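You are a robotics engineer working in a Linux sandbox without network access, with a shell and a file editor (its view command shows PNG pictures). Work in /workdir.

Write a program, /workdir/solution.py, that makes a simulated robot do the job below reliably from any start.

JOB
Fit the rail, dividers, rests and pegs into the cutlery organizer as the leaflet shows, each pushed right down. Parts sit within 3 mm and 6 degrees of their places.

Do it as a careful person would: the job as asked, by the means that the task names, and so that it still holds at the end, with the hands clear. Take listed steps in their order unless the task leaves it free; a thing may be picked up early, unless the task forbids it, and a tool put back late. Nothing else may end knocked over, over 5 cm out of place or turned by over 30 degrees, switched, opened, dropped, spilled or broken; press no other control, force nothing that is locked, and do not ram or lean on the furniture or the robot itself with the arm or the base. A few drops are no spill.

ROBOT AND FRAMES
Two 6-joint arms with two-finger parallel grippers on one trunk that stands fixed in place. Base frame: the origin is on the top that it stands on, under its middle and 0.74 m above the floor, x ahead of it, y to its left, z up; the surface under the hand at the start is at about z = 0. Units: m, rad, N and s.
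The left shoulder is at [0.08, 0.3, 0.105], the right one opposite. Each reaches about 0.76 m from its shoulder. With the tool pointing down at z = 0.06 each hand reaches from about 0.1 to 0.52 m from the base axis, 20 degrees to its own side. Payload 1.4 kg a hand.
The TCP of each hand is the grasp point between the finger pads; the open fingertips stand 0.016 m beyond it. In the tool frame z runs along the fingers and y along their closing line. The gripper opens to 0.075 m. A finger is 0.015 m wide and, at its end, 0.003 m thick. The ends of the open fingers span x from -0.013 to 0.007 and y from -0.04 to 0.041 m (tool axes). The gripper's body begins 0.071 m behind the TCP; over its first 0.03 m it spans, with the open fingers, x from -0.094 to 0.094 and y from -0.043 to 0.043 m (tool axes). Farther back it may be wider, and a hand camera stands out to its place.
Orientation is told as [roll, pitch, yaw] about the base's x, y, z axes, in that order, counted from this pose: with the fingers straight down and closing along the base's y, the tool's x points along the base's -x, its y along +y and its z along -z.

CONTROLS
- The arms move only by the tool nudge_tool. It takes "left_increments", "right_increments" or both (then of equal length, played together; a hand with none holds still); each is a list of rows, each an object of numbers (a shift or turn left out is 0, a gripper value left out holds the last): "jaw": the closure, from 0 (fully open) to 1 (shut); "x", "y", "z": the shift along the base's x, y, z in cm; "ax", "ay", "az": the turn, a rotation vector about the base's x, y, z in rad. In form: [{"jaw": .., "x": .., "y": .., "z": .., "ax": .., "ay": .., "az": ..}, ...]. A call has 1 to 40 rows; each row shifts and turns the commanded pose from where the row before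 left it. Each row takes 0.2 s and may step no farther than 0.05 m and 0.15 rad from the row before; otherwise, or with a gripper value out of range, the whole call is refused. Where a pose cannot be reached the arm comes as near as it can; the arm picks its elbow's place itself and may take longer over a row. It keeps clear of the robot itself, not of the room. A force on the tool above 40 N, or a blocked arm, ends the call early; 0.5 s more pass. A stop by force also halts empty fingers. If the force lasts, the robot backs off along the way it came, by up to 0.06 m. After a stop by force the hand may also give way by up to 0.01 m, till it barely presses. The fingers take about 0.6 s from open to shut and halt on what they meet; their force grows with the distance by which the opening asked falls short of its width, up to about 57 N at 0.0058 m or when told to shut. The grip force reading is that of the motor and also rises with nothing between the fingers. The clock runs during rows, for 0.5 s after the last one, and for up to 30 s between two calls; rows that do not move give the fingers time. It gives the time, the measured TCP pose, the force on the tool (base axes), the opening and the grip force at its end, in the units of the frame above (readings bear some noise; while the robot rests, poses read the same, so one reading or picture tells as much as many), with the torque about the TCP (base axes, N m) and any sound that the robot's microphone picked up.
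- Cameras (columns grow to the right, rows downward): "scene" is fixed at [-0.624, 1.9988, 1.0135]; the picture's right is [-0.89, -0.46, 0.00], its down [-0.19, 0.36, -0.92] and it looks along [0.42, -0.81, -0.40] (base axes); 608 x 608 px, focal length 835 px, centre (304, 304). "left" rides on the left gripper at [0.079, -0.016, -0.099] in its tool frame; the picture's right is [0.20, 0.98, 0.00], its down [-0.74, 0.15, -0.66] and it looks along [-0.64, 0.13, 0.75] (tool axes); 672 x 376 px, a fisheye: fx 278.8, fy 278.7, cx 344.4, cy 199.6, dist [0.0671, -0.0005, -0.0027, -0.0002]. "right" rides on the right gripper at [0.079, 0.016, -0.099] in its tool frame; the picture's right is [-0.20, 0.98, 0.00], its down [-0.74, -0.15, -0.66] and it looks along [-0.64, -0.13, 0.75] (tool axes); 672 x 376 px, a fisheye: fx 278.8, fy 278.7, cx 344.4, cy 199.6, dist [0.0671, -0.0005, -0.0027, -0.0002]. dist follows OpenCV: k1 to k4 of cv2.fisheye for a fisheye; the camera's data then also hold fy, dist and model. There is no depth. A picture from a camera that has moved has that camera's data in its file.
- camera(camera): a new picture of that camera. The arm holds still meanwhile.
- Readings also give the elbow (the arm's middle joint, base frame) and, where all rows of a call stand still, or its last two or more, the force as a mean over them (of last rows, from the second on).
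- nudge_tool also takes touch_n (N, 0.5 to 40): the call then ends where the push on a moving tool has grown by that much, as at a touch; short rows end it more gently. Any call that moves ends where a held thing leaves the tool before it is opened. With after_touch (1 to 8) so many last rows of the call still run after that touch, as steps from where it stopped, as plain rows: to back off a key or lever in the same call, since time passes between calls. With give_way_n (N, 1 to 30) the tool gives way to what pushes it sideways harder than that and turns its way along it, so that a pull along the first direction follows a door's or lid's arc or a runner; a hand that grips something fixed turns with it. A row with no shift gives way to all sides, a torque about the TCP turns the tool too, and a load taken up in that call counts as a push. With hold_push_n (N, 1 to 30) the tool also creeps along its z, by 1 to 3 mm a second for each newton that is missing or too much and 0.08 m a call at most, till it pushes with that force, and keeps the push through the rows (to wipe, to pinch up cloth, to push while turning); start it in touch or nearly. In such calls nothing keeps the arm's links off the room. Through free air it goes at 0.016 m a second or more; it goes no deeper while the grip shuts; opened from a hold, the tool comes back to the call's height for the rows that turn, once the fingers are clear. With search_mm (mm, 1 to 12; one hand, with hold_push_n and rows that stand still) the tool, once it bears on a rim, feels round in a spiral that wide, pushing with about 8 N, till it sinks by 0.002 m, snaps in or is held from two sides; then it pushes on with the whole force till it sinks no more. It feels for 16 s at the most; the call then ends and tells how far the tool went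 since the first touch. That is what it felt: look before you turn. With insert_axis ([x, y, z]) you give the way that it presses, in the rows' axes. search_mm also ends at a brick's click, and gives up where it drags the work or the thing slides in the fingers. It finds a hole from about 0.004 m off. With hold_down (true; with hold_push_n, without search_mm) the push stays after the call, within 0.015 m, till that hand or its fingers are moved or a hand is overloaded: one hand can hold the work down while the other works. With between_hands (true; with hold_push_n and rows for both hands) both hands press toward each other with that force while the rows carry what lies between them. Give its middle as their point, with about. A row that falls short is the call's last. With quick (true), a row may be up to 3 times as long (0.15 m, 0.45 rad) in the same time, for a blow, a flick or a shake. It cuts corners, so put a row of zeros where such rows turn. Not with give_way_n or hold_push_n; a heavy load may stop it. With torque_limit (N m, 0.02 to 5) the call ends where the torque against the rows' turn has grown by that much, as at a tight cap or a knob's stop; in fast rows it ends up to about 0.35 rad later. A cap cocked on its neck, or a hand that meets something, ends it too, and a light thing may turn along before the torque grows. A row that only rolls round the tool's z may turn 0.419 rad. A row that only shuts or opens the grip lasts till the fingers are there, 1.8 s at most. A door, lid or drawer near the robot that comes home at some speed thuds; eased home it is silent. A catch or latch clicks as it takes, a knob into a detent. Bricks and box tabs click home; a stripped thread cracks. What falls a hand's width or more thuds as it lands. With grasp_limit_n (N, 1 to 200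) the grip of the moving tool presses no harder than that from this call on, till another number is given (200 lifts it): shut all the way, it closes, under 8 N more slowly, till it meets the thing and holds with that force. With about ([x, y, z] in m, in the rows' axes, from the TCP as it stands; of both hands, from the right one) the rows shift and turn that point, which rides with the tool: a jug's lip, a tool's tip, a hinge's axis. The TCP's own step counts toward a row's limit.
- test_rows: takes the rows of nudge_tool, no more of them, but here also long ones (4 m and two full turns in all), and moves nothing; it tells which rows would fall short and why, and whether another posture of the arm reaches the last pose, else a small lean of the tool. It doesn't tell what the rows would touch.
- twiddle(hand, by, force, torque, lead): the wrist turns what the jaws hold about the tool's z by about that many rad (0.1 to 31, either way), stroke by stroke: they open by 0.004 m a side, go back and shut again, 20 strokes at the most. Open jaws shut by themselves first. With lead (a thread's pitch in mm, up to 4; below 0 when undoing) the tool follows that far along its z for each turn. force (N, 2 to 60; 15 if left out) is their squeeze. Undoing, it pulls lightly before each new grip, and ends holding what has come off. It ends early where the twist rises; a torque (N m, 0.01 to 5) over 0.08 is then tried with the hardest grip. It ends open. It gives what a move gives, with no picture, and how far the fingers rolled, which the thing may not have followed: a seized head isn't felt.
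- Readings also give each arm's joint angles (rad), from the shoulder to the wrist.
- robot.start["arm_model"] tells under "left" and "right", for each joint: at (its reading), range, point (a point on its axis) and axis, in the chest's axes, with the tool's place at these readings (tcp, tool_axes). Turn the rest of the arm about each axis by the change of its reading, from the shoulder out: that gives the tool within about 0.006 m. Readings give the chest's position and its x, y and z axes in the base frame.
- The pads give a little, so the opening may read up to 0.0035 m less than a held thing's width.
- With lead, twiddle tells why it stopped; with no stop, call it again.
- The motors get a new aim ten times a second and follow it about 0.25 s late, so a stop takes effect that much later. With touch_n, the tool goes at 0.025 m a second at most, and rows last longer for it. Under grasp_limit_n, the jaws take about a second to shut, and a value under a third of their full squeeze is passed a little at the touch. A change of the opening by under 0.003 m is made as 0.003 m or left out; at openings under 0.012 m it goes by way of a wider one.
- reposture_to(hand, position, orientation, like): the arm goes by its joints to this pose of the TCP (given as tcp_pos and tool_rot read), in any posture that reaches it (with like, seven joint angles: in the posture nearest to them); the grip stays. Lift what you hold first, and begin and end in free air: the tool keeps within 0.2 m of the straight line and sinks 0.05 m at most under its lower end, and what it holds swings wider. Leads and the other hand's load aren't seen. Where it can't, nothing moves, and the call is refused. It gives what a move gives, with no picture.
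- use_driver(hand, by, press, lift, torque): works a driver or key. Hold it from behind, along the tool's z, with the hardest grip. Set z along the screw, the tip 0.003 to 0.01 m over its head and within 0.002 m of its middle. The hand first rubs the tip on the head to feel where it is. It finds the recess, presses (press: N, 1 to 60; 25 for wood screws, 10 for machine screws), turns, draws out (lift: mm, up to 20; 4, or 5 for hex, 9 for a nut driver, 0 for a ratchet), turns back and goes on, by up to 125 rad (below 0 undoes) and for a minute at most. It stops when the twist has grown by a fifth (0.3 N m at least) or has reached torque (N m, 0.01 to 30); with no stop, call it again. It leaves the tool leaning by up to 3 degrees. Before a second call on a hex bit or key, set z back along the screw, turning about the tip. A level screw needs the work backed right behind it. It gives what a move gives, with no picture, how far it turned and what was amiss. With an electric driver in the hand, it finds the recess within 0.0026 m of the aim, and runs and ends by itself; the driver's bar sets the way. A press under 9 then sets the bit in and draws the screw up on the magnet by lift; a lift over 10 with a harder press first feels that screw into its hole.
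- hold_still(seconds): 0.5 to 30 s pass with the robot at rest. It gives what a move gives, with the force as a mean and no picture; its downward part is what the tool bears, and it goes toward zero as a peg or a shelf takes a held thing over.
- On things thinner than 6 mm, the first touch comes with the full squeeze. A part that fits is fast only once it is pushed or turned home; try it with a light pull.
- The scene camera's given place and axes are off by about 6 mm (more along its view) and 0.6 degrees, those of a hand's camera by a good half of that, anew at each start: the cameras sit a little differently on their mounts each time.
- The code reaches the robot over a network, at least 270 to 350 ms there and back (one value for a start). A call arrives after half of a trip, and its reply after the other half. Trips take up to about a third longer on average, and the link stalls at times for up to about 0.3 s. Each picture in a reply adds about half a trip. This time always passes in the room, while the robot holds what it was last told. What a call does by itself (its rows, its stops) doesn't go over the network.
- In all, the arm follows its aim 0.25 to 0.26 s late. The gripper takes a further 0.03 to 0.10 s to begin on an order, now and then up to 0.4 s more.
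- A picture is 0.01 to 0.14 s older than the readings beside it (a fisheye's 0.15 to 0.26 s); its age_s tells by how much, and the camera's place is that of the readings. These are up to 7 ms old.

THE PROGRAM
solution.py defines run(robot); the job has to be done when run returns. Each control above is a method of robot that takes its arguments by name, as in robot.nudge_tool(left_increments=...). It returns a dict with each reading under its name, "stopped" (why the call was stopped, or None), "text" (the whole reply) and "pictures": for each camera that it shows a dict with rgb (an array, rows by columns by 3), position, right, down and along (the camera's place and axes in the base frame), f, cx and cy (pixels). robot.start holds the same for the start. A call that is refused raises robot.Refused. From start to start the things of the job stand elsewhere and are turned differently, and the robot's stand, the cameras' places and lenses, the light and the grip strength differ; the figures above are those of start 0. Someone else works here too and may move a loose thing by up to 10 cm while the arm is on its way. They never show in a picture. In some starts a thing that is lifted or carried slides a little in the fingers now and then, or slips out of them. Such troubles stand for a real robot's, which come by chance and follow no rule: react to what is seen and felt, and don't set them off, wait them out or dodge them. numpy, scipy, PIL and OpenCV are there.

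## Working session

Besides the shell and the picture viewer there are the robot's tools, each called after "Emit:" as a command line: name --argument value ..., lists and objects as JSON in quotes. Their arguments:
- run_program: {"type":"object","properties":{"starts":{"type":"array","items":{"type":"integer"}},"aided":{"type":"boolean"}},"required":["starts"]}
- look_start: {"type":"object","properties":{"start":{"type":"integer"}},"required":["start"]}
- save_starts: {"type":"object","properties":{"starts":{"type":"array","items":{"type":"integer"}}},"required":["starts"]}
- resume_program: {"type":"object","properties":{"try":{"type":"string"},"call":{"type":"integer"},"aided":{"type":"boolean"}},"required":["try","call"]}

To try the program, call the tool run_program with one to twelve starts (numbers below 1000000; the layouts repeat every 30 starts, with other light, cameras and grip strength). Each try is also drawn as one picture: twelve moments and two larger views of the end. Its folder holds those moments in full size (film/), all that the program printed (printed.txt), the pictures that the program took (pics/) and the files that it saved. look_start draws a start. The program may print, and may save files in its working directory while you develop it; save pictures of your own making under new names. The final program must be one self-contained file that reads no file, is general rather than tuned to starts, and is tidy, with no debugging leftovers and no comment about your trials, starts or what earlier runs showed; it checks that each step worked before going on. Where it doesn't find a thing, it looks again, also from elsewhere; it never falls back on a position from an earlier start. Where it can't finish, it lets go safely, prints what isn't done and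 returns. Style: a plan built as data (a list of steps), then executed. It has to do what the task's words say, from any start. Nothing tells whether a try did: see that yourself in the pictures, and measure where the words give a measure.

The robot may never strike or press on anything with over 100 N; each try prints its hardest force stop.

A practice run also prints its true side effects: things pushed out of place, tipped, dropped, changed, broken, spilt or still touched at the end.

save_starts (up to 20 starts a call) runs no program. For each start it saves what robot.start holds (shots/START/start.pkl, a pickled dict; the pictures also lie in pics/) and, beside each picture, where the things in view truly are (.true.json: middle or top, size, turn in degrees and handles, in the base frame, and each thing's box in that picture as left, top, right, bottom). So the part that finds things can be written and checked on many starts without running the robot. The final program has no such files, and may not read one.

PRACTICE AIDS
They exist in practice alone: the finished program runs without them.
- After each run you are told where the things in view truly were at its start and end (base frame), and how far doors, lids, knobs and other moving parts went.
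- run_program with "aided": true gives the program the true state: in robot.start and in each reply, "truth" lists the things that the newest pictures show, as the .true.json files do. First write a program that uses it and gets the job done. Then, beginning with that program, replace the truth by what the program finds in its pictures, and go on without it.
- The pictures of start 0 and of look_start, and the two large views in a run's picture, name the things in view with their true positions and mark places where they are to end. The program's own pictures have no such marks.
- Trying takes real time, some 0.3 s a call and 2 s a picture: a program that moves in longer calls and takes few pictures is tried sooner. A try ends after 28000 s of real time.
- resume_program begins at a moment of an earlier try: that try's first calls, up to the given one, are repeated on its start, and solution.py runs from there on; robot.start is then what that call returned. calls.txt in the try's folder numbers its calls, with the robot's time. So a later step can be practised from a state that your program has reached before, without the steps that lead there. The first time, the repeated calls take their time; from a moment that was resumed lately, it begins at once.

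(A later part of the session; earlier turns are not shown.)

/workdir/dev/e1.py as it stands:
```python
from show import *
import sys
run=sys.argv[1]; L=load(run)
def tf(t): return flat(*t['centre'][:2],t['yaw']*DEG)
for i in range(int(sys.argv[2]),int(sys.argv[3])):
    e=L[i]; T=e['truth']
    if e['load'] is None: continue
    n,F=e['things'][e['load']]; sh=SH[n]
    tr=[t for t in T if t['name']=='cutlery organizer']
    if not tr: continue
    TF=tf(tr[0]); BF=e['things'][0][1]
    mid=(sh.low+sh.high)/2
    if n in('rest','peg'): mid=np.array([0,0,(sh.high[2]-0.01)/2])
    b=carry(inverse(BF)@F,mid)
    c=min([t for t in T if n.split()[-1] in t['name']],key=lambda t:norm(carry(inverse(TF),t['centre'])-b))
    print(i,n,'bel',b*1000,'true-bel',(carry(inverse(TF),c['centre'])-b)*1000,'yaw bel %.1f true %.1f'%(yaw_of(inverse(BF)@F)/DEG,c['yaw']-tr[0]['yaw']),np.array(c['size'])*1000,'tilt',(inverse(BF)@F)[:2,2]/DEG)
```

Emit:
run_program --starts '[77,50,51,52,53,54,55,56,57,58,59,31]' --aided true

```text
start 77: the program ran to its end; ended at 1978 s after 749 calls; force stops 0; side effects: none; picture: runs/026_start77/film.png
truly, at the start (base frame, m): cutlery organizer middle [0.344, 0.195, 0.03], turned -94.0 degrees; cross rail middle [0.36, 0.58, 0.028], turned 0.0 degrees; long divider middle [0.305, 0.54, 0.028], turned 0.0 degrees; long divider middle [0.305, 0.5, 0.028], turned 0.0 degrees; long divider middle [0.305, 0.46, 0.028], turned 0.0 degrees; short divider middle [0.393, -0.085, 0.028], turned 0.0 degrees; short divider middle [0.393, -0.155, 0.028], turned 0.0 degrees; dish peg middle [0.26, -0.065, 0.043], turned -90.0 degrees; dish peg middle [0.26, -0.12, 0.043], turned -90.0 degrees; dish peg middle [0.26, -0.175, 0.043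], turned -90.0 degrees; dish peg middle [0.315, -0.065, 0.043], turned -90.0 degrees; dish peg middle [0.315, -0.12, 0.043], turned -90.0 degrees; dish peg middle [0.315, -0.175, 0.043], turned -90.0 degrees; cutlery rest middle [0.161, -0.059, 0.02], turned 137.0 degrees; cutlery rest middle [0.148, -0.149, 0.02], turned 165.0 degrees; cutlery rest middle [0.261, -0.323, 0.02], turned -80.0 degrees
truly, at the end (base frame, m): cutlery organizer middle [0.344, 0.195, 0.03], turned -94.0 degrees; cross rail middle [0.406, 0.19, 0.037], turned -94.0 degrees; long divider middle [0.345, 0.2, 0.037], turned -4.0 degrees; long divider middle [0.349, 0.259, 0.037], turned -4.0 degrees; long divider middle [0.353, 0.317, 0.037], turned -4.0 degrees; short divider middle [0.428, 0.133, 0.037], turned -3.0 degrees; short divider middle [0.422, 0.071, 0.037], turned -4.0 degrees; dish peg middle [0.375, 0.126, 0.043], turned -4.0 degrees; dish peg middle [0.335, 0.173, 0.043], turned -108.0 degrees; dish peg middle [0.29, 0.176, 0.043], turned -93.0 degrees; dish peg middle [0.372, 0.082, 0.043], turned -19.0 degrees; dish peg middle [0.324, 0.041, 0.043], turned -62.0 degrees; dish peg middle [0.281, 0.045, 0.043], turned -35.0 degrees; cutlery rest middle [0.357, 0.229, 0.025], turned -94.0 degrees; cutlery rest middle [0.365, 0.346, 0.025], turned -94.0 degrees; cutlery rest middle [0.361, 0.286, 0.025], turned 86.0 degrees
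All parts are fitted.
JUDGE OK [1.2 1. ]
cpu 85 pictures 173 troubles 2 jams 0

start 50: the program ran to its end; ended at 1513 s after 589 calls; force stops 0; side effects: none; picture: runs/026_start50/film.png
truly, at the start (base frame, m): cutlery organizer middle [0.337, 0.3, 0.03], turned -94.0 degrees; cross rail middle [0.36, 0.68, 0.028], turned 0.0 degrees; long divider middle [0.305, 0.64, 0.028], turned 0.0 degrees; long divider middle [0.305, 0.6, 0.028], turned 0.0 degrees; long divider middle [0.305, 0.56, 0.028], turned 0.0 degrees; short divider middle [0.393, 0.015, 0.028], turned 0.0 degrees; short divider middle [0.393, -0.055, 0.028], turned 0.0 degrees; dish peg middle [0.26, 0.035, 0.043], turned -90.0 degrees; dish peg middle [0.26, -0.02, 0.043], turned -90.0 degrees; dish peg middle [0.26, -0.075, 0.043], turned -90.0 degrees; dish peg middle [0.315, 0.035, 0.043], turned -90.0 degrees; dish peg middle [0.315, -0.02, 0.043], turned -90.0 degrees; dish peg middle [0.315, -0.075, 0.043], turned -90.0 degrees; cutlery rest middle [0.009, 0.121, 0.02], turned -34.0 degrees; cutlery rest middle [0.2, -0.02, 0.025], turned -90.0 degrees; cutlery rest middle [0.104, -0.037, 0.02], turned -59.0 degrees
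truly, at the end (base frame, m): cutlery organizer middle [0.337, 0.3, 0.03], turned -94.0 degrees; cross rail middle [0.399, 0.296, 0.037], turned -94.0 degrees; long divider middle [0.338, 0.306, 0.037], turned -4.0 degrees; long divider middle [0.342, 0.364, 0.037], turned -4.0 degrees; long divider middle [0.345, 0.422, 0.037], turned -4.0 degrees; short divider middle [0.42, 0.238, 0.037], turned -3.0 degrees; short divider middle [0.416, 0.177, 0.037], turned -3.0 degrees; dish peg middle [0.368, 0.231, 0.043], turned -3.0 degrees; dish peg middle [0.327, 0.278, 0.043], turned -79.0 degrees; dish peg middle [0.283, 0.281, 0.043], turned -79.0 degrees; dish peg middle [0.365, 0.187, 0.043], turned -4.0 degrees; dish peg middle [0.318, 0.146, 0.043], turned -94.0 degrees; dish peg middle [0.275, 0.149, 0.043], turned -124.0 degrees; cutlery rest middle [0.353, 0.392, 0.025], turned 86.0 degrees; cutlery rest middle [0.357, 0.451, 0.025], turned 86.0 degrees; cutlery rest middle [0.349, 0.334, 0.025], turned 86.0 degrees
All parts are fitted.
JUDGE OK [1.3 1. ]
cpu 66 pictures 138 troubles 0 jams 1

start 51: the program ran to its end; ended at 1638 s after 632 calls; force stops 0; side effects: none; picture: runs/026_start51/film.png
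truly, at the start (base frame, m): cutlery organizer middle [0.294, 0.119, 0.03], turned -102.0 degrees; cross rail middle [0.36, 0.48, 0.028], turned 0.0 degrees; long divider middle [0.305, 0.44, 0.028], turned 0.0 degrees; long divider middle [0.305, 0.4, 0.028], turned 0.0 degrees; long divider middle [0.305, 0.36, 0.028], turned 0.0 degrees; short divider middle [0.393, -0.185, 0.028], turned 0.0 degrees; short divider middle [0.393, -0.255, 0.028], turned 0.0 degrees; dish peg middle [0.26, -0.165, 0.043], turned -90.0 degrees; dish peg middle [0.26, -0.22, 0.043], turned -90.0 degrees; dish peg middle [0.26, -0.275, 0.043], turned -90.0 degrees; dish peg middle [0.315, -0.165, 0.043], turned -90.0 degrees; dish peg middle [0.315, -0.22, 0.043], turned -90.0 degrees; dish peg middle [0.315, -0.275, 0.043], turned -90.0 degrees; cutlery rest middle [0.036, -0.08, 0.02], turned 38.0 degrees; cutlery rest middle [0.119, -0.132, 0.02], turned -177.0 degrees; cutlery rest middle [0.239, -0.4, 0.02], turned 174.0 degrees
truly, at the end (base frame, m): cutlery organizer middle [0.294, 0.119, 0.03], turned -102.0 degrees; cross rail middle [0.355, 0.106, 0.037], turned -102.0 degrees; long divider middle [0.32, 0.238, 0.037], turned -12.0 degrees; long divider middle [0.308, 0.181, 0.037], turned -12.0 degrees; long divider middle [0.296, 0.124, 0.037], turned -12.0 degrees; short divider middle [0.355, -0.014, 0.037], turned -12.0 degrees; short divider middle [0.368, 0.046, 0.037], turned -12.0 degrees; dish peg middle [0.254, -0.031, 0.043], turned -71.0 degrees; dish peg middle [0.239, 0.108, 0.043], turned -72.0 degrees; dish peg middle [0.211, -0.022, 0.043], turned -12.0 degrees; dish peg middle [0.281, 0.099, 0.043], turned -27.0 degrees; dish peg middle [0.306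, 0.003, 0.043], turned -117.0 degrees; dish peg middle [0.316, 0.046, 0.043], turned -101.0 degrees; cutlery rest middle [0.312, 0.151, 0.025], turned -102.0 degrees; cutlery rest middle [0.336, 0.266, 0.025], turned -103.0 degrees; cutlery rest middle [0.324, 0.207, 0.025], turned -102.0 degrees
All parts are fitted.
JUDGE OK [1.3 1. ]
cpu 68 pictures 149 troubles 1 jams 1

start 52: the program ran to its end; ended at 2373 s after 829 calls; force stops 0; side effects: none; picture: runs/026_start52/film.png
truly, at the start (base frame, m): cutlery organizer middle [0.313, 0.095, 0.03], turned -95.0 degrees; cross rail middle [0.36, 0.48, 0.028], turned 0.0 degrees; long divider middle [0.305, 0.44, 0.028], turned 0.0 degrees; long divider middle [0.305, 0.4, 0.028], turned 0.0 degrees; long divider middle [0.305, 0.36, 0.028], turned 0.0 degrees; short divider middle [0.393, -0.185, 0.028], turned 0.0 degrees; short divider middle [0.393, -0.255, 0.028], turned 0.0 degrees; dish peg middle [0.26, -0.165, 0.043], turned -90.0 degrees; dish peg middle [0.26, -0.22, 0.043], turned -90.0 degrees; dish peg middle [0.26, -0.275, 0.043], turned -90.0 degrees; dish peg middle [0.315, -0.165, 0.043], turned -90.0 degrees; dish peg middle [0.315, -0.22, 0.043], turned -90.0 degrees; dish peg middle [0.315, -0.275, 0.043], turned -90.0 degrees; cutlery rest middle [0.129, -0.169, 0.009], turned -57.0 degrees; cutlery rest middle [0.025, -0.093, 0.02], turned 26.0 degrees; cutlery rest middle [0.264, -0.388, 0.02], turned -155.0 degrees
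truly, at the end (base frame, m): cutlery organizer middle [0.313, 0.095, 0.03], turned -95.0 degrees; cross rail middle [0.375, 0.089, 0.037], turned -95.0 degrees; long divider middle [0.32, 0.158, 0.037], turned -5.0 degrees; long divider middle [0.326, 0.217, 0.037], turned -5.0 degrees; long divider middle [0.314, 0.1, 0.037], turned -5.0 degrees; short divider middle [0.389, -0.03, 0.037], turned -5.0 degrees; short divider middle [0.396, 0.031, 0.037], turned -5.0 degrees; dish peg middle [0.291, -0.058, 0.043], turned -65.0 degrees; dish peg middle [0.259, 0.078, 0.043], turned -65.0 degrees; dish peg middle [0.247, -0.054, 0.043], turned -6.0 degrees; dish peg middle [0.303, 0.073, 0.043], turned -20.0 degrees; dish peg middle [0.339, -0.018, 0.043], turned -109.0 degrees; dish peg middle [0.343, 0.026, 0.043], turned -94.0 degrees; cutlery rest middle [0.327, 0.128, 0.025], turned 85.0 degrees; cutlery rest middle [0.337, 0.245, 0.025], turned 86.0 degrees; cutlery rest middle [0.331, 0.186, 0.025], turned -96.0 degrees
All parts are fitted.
JUDGE OK [2.4 1. ]
cpu 103 pictures 215 troubles 4 jams 2

start 53: the program ran to its end; ended at 2347 s after 646 calls; force stops 0; side effects: none; picture: runs/026_start53/film.png
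truly, at the start (base frame, m): cutlery organizer middle [0.293, -0.241, 0.03], turned -91.0 degrees; cross rail middle [0.31, 0.13, 0.028], turned 0.0 degrees; long divider middle [0.255, 0.09, 0.028], turned 0.0 degrees; long divider middle [0.255, 0.05, 0.028], turned 0.0 degrees; long divider middle [0.255, 0.01, 0.028], turned 0.0 degrees; short divider middle [0.343, -0.535, 0.028], turned 0.0 degrees; short divider middle [0.343, -0.605, 0.028], turned 0.0 degrees; dish peg middle [0.21, -0.515, 0.043], turned -90.0 degrees; dish peg middle [0.21, -0.57, 0.043], turned -90.0 degrees; dish peg middle [0.21, -0.625, 0.043], turned -90.0 degrees; dish peg middle [0.265, -0.515, 0.043], turned -90.0 degrees; dish peg middle [0.265, -0.57, 0.043], turned -90.0 degrees; dish peg middle [0.265, -0.625, 0.043], turned -90.0 degrees; cutlery rest middle [0.017, -0.458, 0.02], turned -93.0 degrees; cutlery rest middle [0.15, -0.57, 0.025], turned -90.0 degrees; cutlery rest middle [-0.008, -0.629, 0.02], turned 163.0 degrees
truly, at the end (base frame, m): cutlery organizer middle [0.293, -0.241, 0.03], turned -91.0 degrees; cross rail middle [0.391, -0.228, 0.041], turned -91.0 degrees; long divider middle [0.255, 0.09, 0.028], turned 0.0 degrees; long divider middle [0.255, 0.05, 0.028], turned 0.0 degrees; long divider middle [0.255, 0.01, 0.028], turned 0.0 degrees; short divider middle [0.343, -0.535, 0.028], turned 0.0 degrees; short divider middle [0.343, -0.605, 0.028], turned 0.0 degrees; dish peg middle [0.21, -0.515, 0.043], turned -90.0 degrees; dish peg middle [0.21, -0.57, 0.043], turned -90.0 degrees; dish peg middle [0.21, -0.625, 0.043], turned -90.0 degrees; dish peg middle [0.265, -0.515, 0.043], turned -90.0 degrees; dish peg middle [0.265, -0.57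, 0.043], turned -90.0 degrees; dish peg middle [0.265, -0.625, 0.043], turned -90.0 degrees; cutlery rest middle [0.017, -0.458, 0.02], turned -93.0 degrees; cutlery rest middle [0.15, -0.57, 0.025], turned -90.0 degrees; cutlery rest middle [-0.008, -0.629, 0.02], turned 163.0 degrees
JUDGE BAD cross rail(39,0,4) long divider 1(135,1,-9) long divider 2(191,1,-9) long divider 3(248,1,-9) n15 [0, 0]
CRASH RuntimeError('development limit')
cpu 119 pictures 260 troubles 10 jams 0

start 54: the program ran to its end; ended at 4455 s after 1756 calls; force stops 1, the hardest at 40 N; side effects: org rest0 is still touched; picture: runs/026_start54/film.png
truly, at the start (base frame, m): cutlery organizer middle [0.334, 0.313, 0.03], turned -85.0 degrees; cross rail middle [0.36, 0.68, 0.028], turned 0.0 degrees; long divider middle [0.305, 0.64, 0.028], turned 0.0 degrees; long divider middle [0.305, 0.6, 0.028], turned 0.0 degrees; long divider middle [0.305, 0.56, 0.028], turned 0.0 degrees; short divider middle [0.393, 0.015, 0.028], turned 0.0 degrees; short divider middle [0.393, -0.055, 0.028], turned 0.0 degrees; dish peg middle [0.26, 0.035, 0.043], turned -90.0 degrees; dish peg middle [0.26, -0.02, 0.043], turned -90.0 degrees; dish peg middle [0.26, -0.075, 0.043], turned -90.0 degrees; dish peg middle [0.315, 0.035, 0.043], turned -90.0 degrees; dish peg middle [0.315, -0.02, 0.043], turned -90.0 degrees; dish peg middle [0.315, -0.075, 0.043], turned -90.0 degrees; cutlery rest middle [0.113, 0.174, 0.02], turned -163.0 degrees; cutlery rest middle [0.054, 0.115, 0.02], turned 39.0 degrees; cutlery rest middle [0.087, -0.116, 0.02], turned -64.0 degrees
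truly, at the end (base frame, m): cutlery organizer middle [0.345, 0.267, 0.03], turned -87.0 degrees; cross rail middle [0.407, 0.27, 0.037], turned -87.0 degrees; long divider middle [0.345, 0.273, 0.037], turned 2.0 degrees; long divider middle [0.343, 0.331, 0.037], turned 3.0 degrees; long divider middle [0.339, 0.389, 0.037], turned 3.0 degrees; short divider middle [0.435, 0.216, 0.037], turned 3.0 degrees; short divider middle [0.438, 0.153, 0.037], turned 3.0 degrees; dish peg middle [0.293, 0.011, 0.024], turned 70.0 degrees; dish peg middle [0.289, -0.028, 0.024], turned -112.0 degrees; dish peg middle [0.295, -0.069, 0.03], turned -32.0 degrees; dish peg middle [0.315, 0.035, 0.043], turned -90.0 degrees; dish peg middle [0.315, -0.02, 0.043], turned -90.0 degrees; dish peg middle [0.316, -0.076, 0.043], turned -92.0 degrees; cutlery rest middle [0.198, 0.041, 0.087], turned 159.0 degrees; cutlery rest middle [0.347, 0.42, 0.025], turned 92.0 degrees; cutlery rest middle [0.351, 0.36, 0.025], turned 92.0 degrees
JUDGE BAD rest 3(58,1,0) peg 1(181,0,0) peg 2(143,0,0) peg 3(210,0,0) n7 [1.4 1. ]
CRASH RuntimeError('development limit')
cpu 171 pictures 400 troubles 10 jams 93

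start 55: the program ran to its end; ended at 1877 s after 693 calls; force stops 0; side effects: none; picture: runs/026_start55/film.png
truly, at the start (base frame, m): cutlery organizer middle [0.325, 0.111, 0.03], turned -89.0 degrees; cross rail middle [0.36, 0.48, 0.028], turned 0.0 degrees; long divider middle [0.305, 0.44, 0.028], turned 0.0 degrees; long divider middle [0.305, 0.4, 0.028], turned 0.0 degrees; long divider middle [0.305, 0.36, 0.028], turned 0.0 degrees; short divider middle [0.393, -0.185, 0.028], turned 0.0 degrees; short divider middle [0.393, -0.255, 0.028], turned 0.0 degrees; dish peg middle [0.26, -0.165, 0.043], turned -90.0 degrees; dish peg middle [0.26, -0.22, 0.043], turned -90.0 degrees; dish peg middle [0.26, -0.275, 0.043], turned -90.0 degrees; dish peg middle [0.315, -0.165, 0.043], turned -90.0 degrees; dish peg middle [0.315, -0.22, 0.043], turned -90.0 degrees; dish peg middle [0.315, -0.275, 0.043], turned -90.0 degrees; cutlery rest middle [0.243, -0.106, 0.009], turned 175.0 degrees; cutlery rest middle [0.114, -0.149, 0.02], turned 80.0 degrees; cutlery rest middle [0.326, -0.39, 0.02], turned -129.0 degrees
truly, at the end (base frame, m): cutlery organizer middle [0.325, 0.111, 0.03], turned -89.0 degrees; cross rail middle [0.388, 0.113, 0.037], turned -89.0 degrees; long divider middle [0.326, 0.117, 0.037], turned 1.0 degrees; long divider middle [0.323, 0.233, 0.037], turned 1.0 degrees; long divider middle [0.324, 0.175, 0.037], turned 1.0 degrees; short divider middle [0.415, -0.005, 0.037], turned 1.0 degrees; short divider middle [0.414, 0.057, 0.037], turned 1.0 degrees; dish peg middle [0.273, 0.088, 0.043], turned -59.0 degrees; dish peg middle [0.275, -0.044, 0.043], turned 1.0 degrees; dish peg middle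 [0.317, 0.089, 0.043], turned -14.0 degrees; cutlery rest middle [0.335, 0.147, 0.025], turned 91.0 degrees; cutlery rest middle [0.332, 0.264, 0.025], turned 92.0 degrees; cutlery rest middle [0.333, 0.204, 0.025], turned -89.0 degrees
All parts are fitted.
JUDGE OK [1.4 1. ]
cpu 93 pictures 160 troubles 3 jams 0

start 56: the program ran to its end; ended at 1779 s after 662 calls; force stops 0; side effects: none; picture: runs/026_start56/film.png
truly, at the start (base frame, m): cutlery organizer middle [0.331, 0.18, 0.03], turned -89.0 degrees; cross rail middle [0.36, 0.53, 0.028], turned 0.0 degrees; long divider middle [0.305, 0.49, 0.028], turned 0.0 degrees; long divider middle [0.305, 0.45, 0.028], turned 0.0 degrees; long divider middle [0.305, 0.41, 0.028], turned 0.0 degrees; short divider middle [0.393, -0.135, 0.028], turned 0.0 degrees; short divider middle [0.393, -0.205, 0.028], turned 0.0 degrees; dish peg middle [0.26, -0.115, 0.043], turned -90.0 degrees; dish peg middle [0.26, -0.17, 0.043], turned -90.0 degrees; dish peg middle [0.26, -0.225, 0.043], turned -90.0 degrees; dish peg middle [0.315, -0.115, 0.043], turned -90.0 degrees; dish peg middle [0.315, -0.17, 0.043], turned -90.0 degrees; dish peg middle [0.315, -0.225, 0.043], turned -90.0 degrees; cutlery rest middle [0.124, -0.032, 0.02], turned -59.0 degrees; cutlery rest middle [0.122, -0.138, 0.02], turned 151.0 degrees; cutlery rest middle [0.146, -0.252, 0.02], turned 64.0 degrees
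truly, at the end (base frame, m): cutlery organizer middle [0.331, 0.18, 0.03], turned -89.0 degrees; cross rail middle [0.394, 0.181, 0.037], turned -89.0 degrees; long divider middle [0.331, 0.185, 0.037], turned 1.0 degrees; long divider middle [0.331, 0.244, 0.037], turned 1.0 degrees; long divider middle [0.33, 0.302, 0.037], turned 1.0 degrees; short divider middle [0.42, 0.125, 0.037], turned 1.0 degrees; short divider middle [0.421, 0.063, 0.037], turned 1.0 degrees; dish peg middle [0.368, 0.114, 0.043], turned 1.0 degrees; dish peg middle [0.323, 0.157, 0.043], turned -119.0 degrees; dish peg middle [0.281, 0.025, 0.043], turned -13.0 degrees; dish peg middle [0.369, 0.07, 0.043], turned -30.0 degrees; dish peg middle [0.325, 0.025, 0.043], turned -57.0 degrees; dish peg middle [0.279, 0.157, 0.043], turned 1.0 degrees; cutlery rest middle [0.339, 0.332, 0.025], turned 91.0 degrees; cutlery rest middle [0.34, 0.272, 0.025], turned 91.0 degrees; cutlery rest middle [0.341, 0.215, 0.025], turned -89.0 degrees
All parts are fitted.
JUDGE OK [1.3 0. ]
cpu 71 pictures 157 troubles 0 jams 0

start 57: the program ran to its end; ended at 2016 s after 740 calls; force stops 0; side effects: none; picture: runs/026_start57/film.png
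truly, at the start (base frame, m): cutlery organizer middle [0.33, 0.261, 0.03], turned -92.0 degrees; cross rail middle [0.36, 0.63, 0.028], turned 0.0 degrees; long divider middle [0.305, 0.59, 0.028], turned 0.0 degrees; long divider middle [0.305, 0.55, 0.028], turned 0.0 degrees; long divider middle [0.305, 0.51, 0.028], turned 0.0 degrees; short divider middle [0.393, -0.035, 0.028], turned 0.0 degrees; short divider middle [0.393, -0.105, 0.028], turned 0.0 degrees; dish peg middle [0.26, -0.015, 0.043], turned -90.0 degrees; dish peg middle [0.26, -0.07, 0.043], turned -90.0 degrees; dish peg middle [0.26, -0.125, 0.043], turned -90.0 degrees; dish peg middle [0.315, -0.015, 0.043], turned -90.0 degrees; dish peg middle [0.315, -0.07, 0.043], turned -90.0 degrees; dish peg middle [0.315, -0.125, 0.043], turned -90.0 degrees; cutlery rest middle [0.142, 0.051, 0.02], turned -125.0 degrees; cutlery rest middle [0.13, -0.09, 0.009], turned 110.0 degrees; cutlery rest middle [0.0, -0.103, 0.02], turned 136.0 degrees
truly, at the end (base frame, m): cutlery organizer middle [0.33, 0.261, 0.03], turned -92.0 degrees; cross rail middle [0.392, 0.259, 0.037], turned -92.0 degrees; long divider middle [0.33, 0.267, 0.037], turned -2.0 degrees; long divider middle [0.333, 0.325, 0.037], turned -2.0 degrees; long divider middle [0.335, 0.383, 0.037], turned -2.0 degrees; short divider middle [0.415, 0.202, 0.037], turned -2.0 degrees; short divider middle [0.413, 0.14, 0.037], turned -2.0 degrees; dish peg middle [0.363, 0.193, 0.043], turned -1.0 degrees; dish peg middle [0.321, 0.239, 0.043], turned -91.0 degrees; dish peg middle [0.276, 0.24, 0.043], turned -92.0 degrees; dish peg middle [0.362, 0.149, 0.043], turned -2.0 degrees; dish peg middle [0.315, 0.107, 0.043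], turned -106.0 degrees; dish peg middle [0.272, 0.109, 0.043], turned -126.0 degrees; cutlery rest middle [0.345, 0.413, 0.025], turned 87.0 degrees; cutlery rest middle [0.341, 0.296, 0.025], turned 87.0 degrees; cutlery rest middle [0.344, 0.354, 0.025], turned -92.0 degrees
All parts are fitted.
JUDGE OK [1.1 1. ]
cpu 84 pictures 178 troubles 2 jams 3

start 58: the program ran to its end; ended at 1921 s after 712 calls; force stops 0; side effects: none; picture: runs/026_start58/film.png
truly, at the start (base frame, m): cutlery organizer middle [0.335, 0.186, 0.03], turned -89.0 degrees; cross rail middle [0.36, 0.58, 0.028], turned 0.0 degrees; long divider middle [0.305, 0.54, 0.028], turned 0.0 degrees; long divider middle [0.305, 0.5, 0.028], turned 0.0 degrees; long divider middle [0.305, 0.46, 0.028], turned 0.0 degrees; short divider middle [0.393, -0.085, 0.028], turned 0.0 degrees; short divider middle [0.393, -0.155, 0.028], turned 0.0 degrees; dish peg middle [0.26, -0.065, 0.043], turned -90.0 degrees; dish peg middle [0.26, -0.12, 0.043], turned -90.0 degrees; dish peg middle [0.26, -0.175, 0.043], turned -90.0 degrees; dish peg middle [0.315, -0.065, 0.043], turned -90.0 degrees; dish peg middle [0.315, -0.12, 0.043], turned -90.0 degrees; dish peg middle [0.315, -0.175, 0.043], turned -90.0 degrees; cutlery rest middle [0.061, -0.138, 0.02], turned -16.0 degrees; cutlery rest middle [0.233, -0.272, 0.02], turned 59.0 degrees; leaflet middle [0.598, 0.228, 0.133], turned -93.0 degrees
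truly, at the end (base frame, m): cutlery organizer middle [0.335, 0.186, 0.03], turned -89.0 degrees; cross rail middle [0.397, 0.187, 0.037], turned -89.0 degrees; long divider middle [0.335, 0.192, 0.037], turned 1.0 degrees; long divider middle [0.334, 0.25, 0.037], turned 1.0 degrees; long divider middle [0.333, 0.308, 0.037], turned 1.0 degrees; short divider middle [0.423, 0.131, 0.037], turned 2.0 degrees; short divider middle [0.426, 0.069, 0.037], turned 1.0 degrees; dish peg middle [0.372, 0.12, 0.043], turned 2.0 degrees; dish peg middle [0.327, 0.163, 0.043], turned -103.0 degrees; dish peg middle [0.283, 0.162, 0.043], turned -87.0 degrees; dish peg middle [0.372, 0.077, 0.043], turned -13.0 degrees; dish peg middle [0.33, 0.031, 0.043], turned -59.0 degrees; dish peg middle [0.285, 0.03, 0.043], turned -29.0 degrees; cutlery rest middle [0.345, 0.221, 0.025], turned 91.0 degrees; cutlery rest middle [0.342, 0.338, 0.025], turned 91.0 degrees; cutlery rest middle [0.343, 0.279, 0.025], turned 91.0 degrees
All parts are fitted.
JUDGE OK [1.6 1. ]
cpu 73 pictures 159 troubles 0 jams 0

start 59: the program ran to its end; ended at 1639 s after 645 calls; force stops 0; side effects: none; picture: runs/026_start59/film.png
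truly, at the start (base frame, m): cutlery organizer middle [0.271, -0.205, 0.03], turned -89.0 degrees; cross rail middle [0.36, 0.18, 0.028], turned 0.0 degrees; long divider middle [0.305, 0.14, 0.028], turned 0.0 degrees; long divider middle [0.305, 0.1, 0.028], turned 0.0 degrees; long divider middle [0.305, 0.06, 0.028], turned 0.0 degrees; short divider middle [0.393, -0.485, 0.028], turned 0.0 degrees; short divider middle [0.393, -0.555, 0.028], turned 0.0 degrees; dish peg middle [0.26, -0.465, 0.043], turned -90.0 degrees; dish peg middle [0.26, -0.52, 0.043], turned -90.0 degrees; dish peg middle [0.26, -0.575, 0.043], turned -90.0 degrees; dish peg middle [0.315, -0.465, 0.043], turned -90.0 degrees; dish peg middle [0.315, -0.52, 0.043], turned -90.0 degrees; dish peg middle [0.315, -0.575, 0.043], turned -90.0 degrees; cutlery rest middle [0.061, -0.47, 0.02], turned -20.0 degrees; cutlery rest middle [0.2, -0.52, 0.025], turned -90.0 degrees; cutlery rest middle [0.242, -0.647, 0.009], turned 0.0 degrees
truly, at the end (base frame, m): cutlery organizer middle [0.271, -0.205, 0.03], turned -89.0 degrees; cross rail middle [0.333, -0.203, 0.037], turned -89.0 degrees; long divider middle [0.272, -0.199, 0.037], turned 2.0 degrees; long divider middle [0.27, -0.141, 0.037], turned 2.0 degrees; long divider middle [0.268, -0.083, 0.037], turned 2.0 degrees; short divider middle [0.361, -0.259, 0.037], turned 2.0 degrees; short divider middle [0.362, -0.321, 0.037], turned 1.0 degrees; dish peg middle [0.31, -0.314, 0.043], turned -74.0 degrees; dish peg middle [0.222, -0.361, 0.043], turned -133.0 degrees; dish peg middle [0.264, -0.227, 0.043], turned 77.0 degrees; dish peg middle [0.309, -0.271, 0.043], turned -59.0 degrees; dish peg middle [0.219, -0.229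, 0.043], turned 31.0 degrees; dish peg middle [0.267, -0.359, 0.043], turned -119.0 degrees; cutlery rest middle [0.279, -0.111, 0.025], turned 91.0 degrees; cutlery rest middle [0.278, -0.052, 0.025], turned 92.0 degrees; cutlery rest middle [0.281, -0.17, 0.025], turned -88.0 degrees
All parts are fitted.
JUDGE OK [1.9 1. ]
cpu 78 pictures 153 troubles 0 jams 0

start 31: the program ran to its end; ended at 1717 s after 633 calls; force stops 0; side effects: none; picture: runs/026_start31/film.png
truly, at the start (base frame, m): cutlery organizer middle [0.33, 0.299, 0.03], turned 91.0 degrees; cross rail middle [0.36, 0.68, 0.028], turned 0.0 degrees; long divider middle [0.305, 0.64, 0.028], turned 0.0 degrees; long divider middle [0.305, 0.6, 0.028], turned 0.0 degrees; long divider middle [0.305, 0.56, 0.028], turned 0.0 degrees; short divider middle [0.393, 0.015, 0.028], turned 0.0 degrees; short divider middle [0.393, -0.055, 0.028], turned 0.0 degrees; dish peg middle [0.26, 0.035, 0.043], turned -90.0 degrees; dish peg middle [0.26, -0.02, 0.043], turned -90.0 degrees; dish peg middle [0.26, -0.075, 0.043], turned -90.0 degrees; dish peg middle [0.315, 0.035, 0.043], turned -90.0 degrees; dish peg middle [0.315, -0.02, 0.043], turned -90.0 degrees; dish peg middle [0.315, -0.075, 0.043], turned -90.0 degrees; cutlery rest middle [0.14, 0.182, 0.02], turned 13.0 degrees; cutlery rest middle [0.049, -0.12, 0.02], turned 75.0 degrees; leaflet middle [0.588, 0.336, 0.133], turned -91.0 degrees
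truly, at the end (base frame, m): cutlery organizer middle [0.33, 0.299, 0.03], turned 91.0 degrees; cross rail middle [0.268, 0.298, 0.037], turned 91.0 degrees; long divider middle [0.333, 0.176, 0.037], turned -179.0 degrees; long divider middle [0.331, 0.235, 0.037], turned -179.0 degrees; long divider middle [0.33, 0.293, 0.037], turned -179.0 degrees; short divider middle [0.24, 0.415, 0.037], turned -178.0 degrees; short divider middle [0.24, 0.353, 0.037], turned -178.0 degrees; dish peg middle [0.293, 0.365, 0.043], turned 2.0 degrees; dish peg middle [0.338, 0.321, 0.043], turned 76.0 degrees; dish peg middle [0.381, 0.322, 0.043], turned 77.0 degrees; dish peg middle [0.291, 0.409, 0.043], turned 2.0 degrees; dish peg middle [0.335, 0.453, 0.043], turned 92.0 degrees; dish peg middle [0.379, 0.455, 0.043], turned 59.0 degrees; cutlery rest middle [0.322, 0.206, 0.025], turned -89.0 degrees; cutlery rest middle [0.324, 0.146, 0.025], turned -89.0 degrees; cutlery rest middle [0.321, 0.263, 0.025], turned 91.0 degrees
All parts are fitted.
JUDGE OK [1.6 1. ]
cpu 76 pictures 154 troubles 0 jams 1
```

```bash
cd /workdir; for s in 53 54; do grep -E "=====|TROUBLE|STOP|FEEL|examine ->|\] find |pick " runs/026_start$s/trace.txt | cut -c1-220 | head -60; echo; done
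```

```text
[17 t68 p8] fit =========== cross rail
[17 t68 p8] find rest
[30 t109 p14] examine -> False None [  141.6  -570.3 -1000. ] tilt 0
[44 t164 p20] examine -> True None [  -4.9 -627.6   10. ] tilt 0
[44 t164 p20] find rest
[57 t206 p26] examine -> False None [  141.6  -570.3 -1000. ] tilt 0
[61 t215 p28] examine -> False None [  141.6  -570.3 -1000. ] tilt 0
[65 t228 p30] examine -> False None [  141.6  -570.3 -1000. ] tilt 0
[74 t257 p34] examine -> False None [  141.6  -570.3 -1000. ] tilt 0
[80 t280 p36] examine -> False None [  141.6  -570.3 -1000. ] tilt 0
[83 t294 p37] examine -> False None [  141.6  -570.3 -1000. ] tilt 0
[91 t332 p40] examine -> True board [ 153.6 -566.9   15.6] tilt 0
[91 t332 p40] find rest
[97 t345 p43] examine -> False None [  141.6  -570.3 -1000. ] tilt 0
[111 t389 p49] examine -> True None [  16.9 -455.6   10.1] tilt 0
[111 t389 p49] pick rail right cost 9.3 at [303.3 136.7   5.8] tool [-40.5   0.   35. ] tilt 0.10
[120 t417 p52] pick done, slid [ 0.   0.7  0.3 -1.8  0.   6.3] w5.2
[121 t425 p52] STOP/SOUND stopped in row 31 (right hand): the held thing left the tool; the commanded pose is now the measured one ["right joints allow a turn about the tool's z of: [3.316, -0.873]", 'heard: thud', 'stop
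[121 t425 p52] TROUBLE in put the right arm was stopped: stopped in row 31 (right hand): the held thing left the tool; the commanded pose is now the measured one
[124 t429 p52] find rail
[126 t437 p53] examine -> False None [  362.   -228.4 -1000. ] tilt 0
[134 t456 p57] examine -> False None [  362.   -228.4 -1000. ] tilt 0
[147 t508 p62] examine -> False None [  362.   -228.4 -1000. ] tilt 0
[149 t512 p63] examine -> False None [  362.   -228.4 -1000. ] tilt 0
[151 t516 p64] examine -> False None [  362.   -228.4 -1000. ] tilt 0
[165 t571 p69] examine -> False None [  362.   -228.4 -1000. ] tilt 0
[167 t575 p70] examine -> False None [  362.   -228.4 -1000. ] tilt 0
[173 t589 p73] TROUBLE in find_part a rail can't be found
[173 t589 p73] TROUBLE in find a rail can't be found
[173 t589 p73] find rail
[177 t596 p75] examine -> False None [  362.   -228.4 -1000. ] tilt 0
[206 t705 p87] examine -> False None [  362.   -228.4 -1000. ] tilt 0
[216 t750 p90] examine -> False None [  362.   -228.4 -1000. ] tilt 0
[218 t754 p91] examine -> False None [  362.   -228.4 -1000. ] tilt 0
[225 t788 p93] TROUBLE in find_part a rail can't be found
[225 t788 p93] TROUBLE in find a rail can't be found
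[225 t788 p93] find rail
[229 t798 p95] examine -> False None [  362.   -228.4 -1000. ] tilt 0
[231 t802 p96] examine -> False None [  362.   -228.4 -1000. ] tilt 0
[242 t841 p101] examine -> False None [  362.   -228.4 -1000. ] tilt 0
[263 t916 p110] TROUBLE in find_part a rail can't be found
[263 t916 p110] TROUBLE in find a rail can't be found
[263 t916 p110] find rail
[269 t928 p113] examine -> False None [  362.   -228.4 -1000. ] tilt 0
[276 t957 p116] examine -> False None [  362.   -228.4 -1000. ] tilt 0
[291 t1013 p121] examine -> False None [  362.   -228.4 -1000. ] tilt 0
[299 t1045 p124] examine -> False None [  362.   -228.4 -1000. ] tilt 0
[301 t1054 p125] examine -> False None [  362.   -228.4 -1000. ] tilt 0
[313 t1110 p129] TROUBLE in find_part a rail can't be found
[313 t1110 p129] TROUBLE in find a rail can't be found
[313 t1110 p129] find rail
[319 t1128 p132] examine -> False None [  362.   -228.4 -1000. ] tilt 0
[345 t1220 p144] examine -> False None [  362.   -228.4 -1000. ] tilt 0
[348 t1234 p145] TROUBLE in find_part a rail can't be found
[348 t1234 p145] TROUBLE in find a rail can't be found
[348 t1234 p145] find rail
[355 t1258 p148] examine -> False None [  362.   -228.4 -1000. ] tilt 0
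[376 t1344 p156] examine -> False None [  362.   -228.4 -1000. ] tilt 0
[384 t1380 p159] examine -> False None [  362.   -228.4 -1000. ] tilt 0
[389 t1398 p161] examine -> False None [  362.   -228.4 -1000. ] tilt 0

[18 t78 p8] fit =========== cross rail
[18 t78 p8] find rest
[24 t94 p11] examine -> True None [  78.6 -110.9   10. ] tilt 0
[24 t94 p11] find rest
[26 t99 p12] examine -> False None [  175.9   -19.3 -1000. ] tilt 0
[32 t116 p15] examine -> True None [ 47.8 118.9  10.1] tilt 0
[32 t116 p15] find rest
[38 t133 p18] examine -> True None [105.7 176.8  13.3] tilt 1
[38 t133 p18] pick rail left cost 8.1 at [351.7 685.3   5.9] tool [-27.   0.  35.] tilt 0.35
[47 t157 p21] pick done, slid [-0.1  0.2  0.1 -2.2  0.1 -0.7] w5.4
[121 t342 p32] fit =========== long divider 1
[121 t342 p32] pick long divider left cost 8.2 at [295.7 566.1   5.9] tool [-58.3   0.   35. ] tilt 0.35
[128 t361 p35] pick done, slid [ 0.  -0.3  0.2 -0.8 -0.  -1.5] w5.1
[164 t446 p41] fit =========== long divider 2
[164 t446 p41] pick long divider left cost 8.2 at [295.1 606.1   5.9] tool [-58.3   0.   35. ] tilt 0.35
[173 t468 p44] pick done, slid [0.1 0.  0.  0.1 0.  0. ] w5.1
[205 t544 p49] fit =========== long divider 3
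[205 t544 p49] pick long divider left cost 8.2 at [294.5 646.    5.9] tool [-58.3   0.   35. ] tilt 0.20
[212 t560 p52] pick done, slid [-0.1  0.1 -0.1  2.1  0.1  6.7] w5.1
[248 t646 p58] fit =========== short divider 1
[248 t646 p58] pick short divider left cost 8.7 at [385.6  20.7   5.8] tool [ 0.  0. 35.] tilt 0.20
[258 t671 p61] pick done, slid [ 0.1  0.2  0.1 -0.6  0.1  0.8] w5.1
[289 t745 p66] fit =========== short divider 2
[289 t745 p66] pick short divider left cost 9.6 at [385.9 -49.4   5.9] tool [ 0.  0. 35.] tilt 0.35
[296 t763 p69] pick done, slid [-0.1  0.4 -0.  -0.4 -0.1  0.8] w5.1
[328 t840 p74] fit =========== rest 1
[328 t840 p74] pick rest left cost 8.4 at [ 46.2 118.3  10.1] tool [ 0.  0. 23.] tilt 0.40
[337 t866 p77] pick done, slid [ 0.3  0.2  0.5 -0.6  0.   1. ] w17.3
[357 t922 p81] feel_load FEEL 6.5
[362 t932 p83] STOP/SOUND stopped in row 7 (left hand): the force on the tool passed its limit at 40 N (the readings are from after the stop); the commanded pose is now the measured one ["left joints allow a turn about t
[362 t932 p83] TROUBLE in insert the left arm was stopped: stopped in row 7 (left hand): the force on the tool passed its limit at 40 N (the readings are from after the stop); the commanded pose is now the measured one
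[362 t932 p83] TROUBLE in put the left arm was stopped: stopped in row 7 (left hand): the force on the tool passed its limit at 40 N (the readings are from after the stop); the commanded pose is now the measured one
[532 t1337 p116] TROUBLE in insert the rest won't go in
[532 t1337 p116] TROUBLE in put the rest won't go in
[709 t1753 p149] TROUBLE in insert the rest won't go in
[709 t1753 p149] TROUBLE in put the rest won't go in
[872 t2135 p182] TROUBLE in insert the rest won't go in
[872 t2135 p182] TROUBLE in put the rest won't go in
[1056 t2578 p215] TROUBLE in insert the rest won't go in
[1056 t2578 p215] TROUBLE in put the rest won't go in
[1228 t2978 p249] TROUBLE in insert the rest won't go in
[1228 t2978 p249] TROUBLE in put the rest won't go in
[1254 t3045 p254] TROUBLE in insert the board isn't where it was
[1254 t3045 p254] TROUBLE in put the board isn't where it was
[1255 t3050 p254] find board
[1269 t3099 p258] pick rest left cost 10.1 at [156.1 583.7  10.3] tool [-6.  0. 27.] tilt 0.10
[1272 t3110 p259] TROUBLE in pick the rest isn't where it was
[1272 t3110 p259] find rest
[1280 t3129 p263] examine -> True None [124.6 581.5  10.9] tilt 25
[1280 t3129 p263] pick rest left cost 10.2 at [124.6 581.5  10.9] tool [-6.  0. 27.] tilt 0.10
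[1289 t3154 p266] pick done, slid [ 0.1 -0.6 -0.   1.3  0.3  1.3] w17.3
[1321 t3232 p271] fit =========== rest 2
[1321 t3232 p271] pick rest right cost 16.4 at [  81.6 -109.8   10. ] tool [ 0.  0. 23.] tilt 0.30
[1330 t3266 p274] pick done, slid [ 0.1  0.7 -0.3 -0.6 -0.  -1. ] w17.3
[1350 t3314 p278] pick rest left cost 7.9 at [197.7 -73.2  15.7] tool [ 6. -0. 27.] tilt 0.20
[1360 t3347 p281] pick done, slid [-0.2 -0.5  0.1  0.  -0.1 -0. ] w17.3
[1386 t3417 p285] feel_load FEEL -5.9
[1465 t3579 p311] feel_load FEEL 9.3
[1481 t3610 p317] feel_load FEEL 1.9
[1498 t3644 p323] feel_load FEEL 2.4
```

```bash
cd /workdir; sed -n '/^\[328 t840/,/^\[400 /p' runs/026_start54/trace.txt | cut -c1-200 | head -75
```

```text
[328 t840 p74]    fit organizer 0.79 n900 c5 [-0.   0.6  1.2  0.1  0.1 -0. ]  
[328 t840 p74]    fit short divider 0.87 n203 c4 [ 0.2 -0.6 -0.  -0.2  0.  -0.5]  
[328 t840 p74] fit =========== rest 1
[328 t840 p74] plan 
[328 t840 p74] pick rest left cost 8.4 at [ 46.2 118.3  10.1] tool [ 0.  0. 23.] tilt 0.40
[330 t848 p75]    fit board 0.85 n381 c2 [ 0.5 -0.3  0.5  0.3 -0.2 -0.1]  
[330 t848 p75]    fit rest 0.81 n326 c4 [ 0.  -0.3 -0.7 -0.   0.1 -0.1]  
[335 t860 p76]    fit rest 0.86 n105 c2 [-0.8 -0.  -0.8  0.1 -0.  -0.5]  
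[337 t866 p77]    fit rest 0.89 n126 c1 [ 0.3  0.   0.3 -0.1 -0.1 -0.1]  
[337 t866 p77] pick done, slid [ 0.3  0.2  0.5 -0.6  0.   1. ] w17.3
[337 t866 p77] put 
[337 t866 p77] destination organizer [320.9 472.   15.6]
[339 t879 p77] insert organizer [320.9 472.   15.6]
[340 t879 p78]    fit organizer 0.78 n900 c1 [-0.4  0.  -0.7  0.   0.1 -0. ]  
[340 t879 p78]    fit rest 0.37 n143 c5 [-0.1  0.2 -0.2  0.1  0.   0. ]  REJECT
[340 t879 p78]    fit rest 0.48 n156 c3 [-1.5 -0.  -6.5  0.1 -3.3  0.2]  REJECT
[340 t879 p78] watch [ 0.5 -0.5 84.   0.5 -0.7 84.4] F[1.7 0.8 1. ] w17.0
[342 t886 p79]    fit organizer 0.76 n900 c3 [ 0.7 -0.  -0.6 -0.1  0.  -0.1]  
[342 t886 p79]    fit rest 0.52 n144 c8 [-0.2  0.2 -0.3  0.1 -0.   0.1]  
[342 t886 p79] watch [-0.4  0.3 49.5 -0.4  0.6 49.4] F[-1.2 -0.6 -1. ] w17.0
[354 t919 p79] thread gate 44 try [0. 0. 0.] read [-0.6 -0.4 16.7 -0.6 -0.4 16.6] F[-3.  -1.3  3.9] lag -0 free
[355 t919 p80]    fit organizer 0.78 n900 c2 [-0.6  0.5 -0.2  0.1  0.1  0.1]  
[355 t919 p80] watch [-0.1 -0.7 16.5 -0.1 -0.7 16.6] F[-3.  -1.3  3.9] w17.0
[356 t922 p80] thread gate 10 try [0. 0. 0.] read [ 0.1 -0.9 16.3  0.1 -0.9 16.3] F[ 1.1 -0.5  7.3] lag -0 met [ 0.1 -0.9 16.3  0.1 -0.9 16.3] [0, 1]
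[357 t922 p81]    fit organizer 0.77 n900 c3 [ 0.1 -0.1 -0.3 -0.   0.   0. ]  
[357 t922 p81] watch [ 0.  -0.7 16.5  0.  -0.8 16.5] F[ 1.1 -0.5  7.3] w17.0
[357 t922 p81] feel_load FEEL 6.5
[357 t922 p81]    fit rest 0.49 n50 c18 [-7.3 -1.8  0.5  0.2 -0.2 -0. ]  
[359 t925 p82]    fit organizer 0.76 n900 c13 [ 0.2  0.4  0.6  0.1  0.  -0. ]  
[359 t925 p82]    fit rest 0.35 n70 c2 [-0.1  0.2  0.   0.2 -0.1  0.1]  REJECT
[359 t925 p82]    fit rest 0.59 n61 c5 [-3.2  0.1  7.6  0.  -1.4  0. ]  REJECT
[359 t925 p82] watch [-18.9  -2.9  13.9 -18.9  -3.   13.9] F[-0.6  1.2 -1.6] w17.0
[361 t929 p83]    fit organizer 0.70 n900 c2 [ 2.3  0.5 -0.   0.  -0.1 -0.2] WIDE 
[361 t929 p83]    fit rest 0.40 n68 c1 [-0.1  0.2  0.   0.1 -0.   0.1]  REJECT
[361 t929 p83]    fit rest 0.66 n54 c4 [-9.4 -0.1 10.3 -0.1 10.1 -0. ]  
[361 t929 p83] watch [-17.9  -1.8  77.4 -42.   -2.1  37.2] F[2.2 5.3 0.5] w17.0
[362 t932 p83] STOP/SOUND stopped in row 7 (left hand): the force on the tool passed its limit at 40 N (the readings are from after the stop); the commanded pose is now the measured one ["left joints 
[362 t932 p83] TROUBLE in insert the left arm was stopped: stopped in row 7 (left hand): the force on the tool passed its limit at 40 N (the readings are from after the stop); the commanded pose is no
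[362 t932 p83] TROUBLE in put the left arm was stopped: stopped in row 7 (left hand): the force on the tool passed its limit at 40 N (the readings are from after the stop); the commanded pose is now t
[362 t932 p83] back_off 
[365 t940 p83] put 
[365 t940 p83] destination board [192.5  44.5  15.5]
[367 t951 p83] insert board [192.5  44.5  15.5]
[368 t951 p84]    fit board 0.68 n900 c5 [ 2.1 -0.2  1.4  0.2 -0.5 -0. ]  
[368 t951 p84] watch [-3.8 -2.8 59.1 -3.8 -2.9 59. ] F[0.6 0.5 0.4] w17.0
[371 t961 p85]    fit board 0.65 n899 c1 [ 0.3  0.3  0.6  0.  -0.2  0. ]  
[371 t961 p85] watch [-0.2 -0.2 14.4 -0.2 -0.4 14.4] F[-0.9 -0.1 -1.8] w17.0
[378 t980 p85] thread gate 10 try [0. 0. 0.] read [ 7.2 -0.9  4.6  7.1 -0.9  7.6] F[-3.7  1.4  9.3] lag 64 met [ 5.  -1.   5.9  5.  -1.   8.1] [0, 1]
[379 t980 p86]    fit board 0.65 n900 c6 [-0.3  0.6 -2.4  0.1  0.4  0.1]  
[379 t980 p86] watch [ 7.5 -1.2  6.1  7.4 -1.4  9.4] F[-3.7  1.4  9.3] w17.0
[379 t980 p86] jammed JAM
[381 t984 p87]    fit board 0.66 n900 c28 [ 0.8 -1.2  2.6 -0.2 -0.3 -0.1]  
[381 t984 p87] watch [ 1.2  0.  16.5  1.2 -0.2 17. ] F[ 0.3  0.  -1.7] w17.0
[390 t1009 p87] thread gate 10 try [-0.1  0.1 -0. ] read [ 7.4 -0.5  4.7  7.3 -0.5  7.6] F[-5.4  1.7 11.2] lag 64 met [ 5.5 -0.2  6.1  5.4 -0.1  8.4] [0, 1]
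[391 t1009 p88]    fit board 0.66 n900 c4 [ 0.1  0.9 -2.3  0.1  0.3  0.1]  
[391 t1009 p88] watch [ 7.4 -1.1  6.3  7.2 -1.2  9.4] F[-5.4  1.7 11.2] w17.0
[391 t1009 p88] jammed JAM
[393 t1013 p89]    fit board 0.65 n900 c13 [ 1.1  0.2  1.7 -0.  -0.3  0.1]  
[393 t1013 p89] watch [ 1.  -1.2 16.3  1.  -1.3 16.8] F[-0.6  0.9 -1.3] w17.0
[400 t1032 p89] thread gate 10 try [-0.1  0.1 -0. ] read [ 5.5 -0.5  7.   5.5 -0.3  8.9] F[-2.8 -1.2  7.4] lag 42 met [4.6 1.  7.4 4.6 1.3 9.1] [0, 1]
```

```bash
cd /workdir/dev; CROP=200,20,500,260 COLS=3 python3 show.py 026_54 1.5 77r 78r 78 79r 80r 82r 83r 83 84r; sed -n '/^\[111 t389/,/^\[124 /p' ../runs/026_start53/trace.txt | cut -c1-300; python3 e1.py 026_54 76 86
```

```text
400
[111 t389 p49]    fit organizer 0.89 n426 c3 [-0.9  1.1  0.7  0.1 -0.   0. ]  
[111 t389 p49]    fit board 0.68 n900 c5 [ 0.3  0.4 -0.8  0.1 -0.1  0. ]  
[111 t389 p49]    fit rest 0.79 n273 c3 [-0.3  0.2  0.1  0.  -0.   0.1]  
[111 t389 p49] examine -> True None [  16.9 -455.6   10.1] tilt 0
[111 t389 p49] plan 
[111 t389 p49] pick rail right cost 9.3 at [303.3 136.7   5.8] tool [-40.5   0.   35. ] tilt 0.10
[114 t402 p50]    fit rack 0.76 n900 c5 [ 1.  -1.5  1.6  0.2 -0.1  0.1]  
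[114 t402 p50]    fit rail 0.65 n288 c1 [-0.1  0.1  0.1  0.1 -0.  -0. ]  
[118 t411 p51]    fit rack 0.73 n900 c1 [ 0.3 -0.4  0.3  0.  -0.  -0. ]  
[118 t411 p51]    fit rail 0.66 n179 c5 [-0.8 -0.3  0.6  0.  -0.  -0.4]  
[120 t417 p52]    fit rail 0.78 n183 c3 [ 0.1 -0.1 -7.   0.  -0.7 -0. ] WIDE 
[120 t417 p52] pick done, slid [ 0.   0.7  0.3 -1.8  0.   6.3] w5.2
[120 t417 p52] put 
[120 t417 p52] destination organizer [ 352.1 -235.3   15.5]
[121 t425 p52] STOP/SOUND stopped in row 31 (right hand): the held thing left the tool; the commanded pose is now the measured one ["right joints allow a turn about the tool's z of: [3.316, -0.873]", 'heard: thud', 'stopped in row 31 (right hand): the held thing left the tool; the commanded pose is 
[121 t425 p52] TROUBLE in put the right arm was stopped: stopped in row 31 (right hand): the held thing left the tool; the commanded pose is now the measured one
[121 t425 p52] back_off 
[124 t429 p52] find rail
77 rest bel [ 172.848 -298.336   58.09 ] true-bel [-0.092  1.149  0.91 ] yaw bel 123.0 true 124.0 [46. 18. 40.] tilt [-0.03  -0.124]
78 rest bel [-152.067    9.385  109.286] true-bel [-0.786 -1.031 -7.286] yaw bel -0.2 true 0.0 [46. 18. 40.] tilt [-0.529  0.113]
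79 rest bel [-152.898   10.374   74.517] true-bel [-0.865 -0.937 -7.517] yaw bel 0.4 true 1.0 [46. 18. 40.] tilt [ 0.145 -0.203]
80 rest bel [-152.583    9.29    41.657] true-bel [-0.27  -0.936 -6.657] yaw bel -0.0 true 1.0 [46. 18. 40.] tilt [-0.082 -0.012]
81 rest bel [-171.129    5.563   35.537] true-bel [18.275  2.791 -1.537] yaw bel -0.1 true 1.0 [46. 18. 40.] tilt [-0.171 -0.013]
82 rest bel [-166.851    7.025   35.321] true-bel [13.088  2.413  2.679] yaw bel -0.2 true 1.0 [46. 18. 40.] tilt [-12.004  -0.22 ]
83 rest bel [-173.735    8.24    77.137] true-bel [ 24.131   2.841 -36.137] yaw bel -0.7 true 1.0 [46. 18. 40.] tilt [50.526  1.058]
84 rest bel [ 260.944 -163.26    84.46 ] true-bel [ 1.48  41.927  2.54 ] yaw bel 84.8 true 87.0 [46. 18. 40.] tilt [-0.801  0.125]
85 rest bel [ 258.935 -159.553   39.803] true-bel [ 1.845 42.378  3.197] yaw bel 84.5 true 86.0 [46. 18. 40.] tilt [-0.155 -0.042]
```

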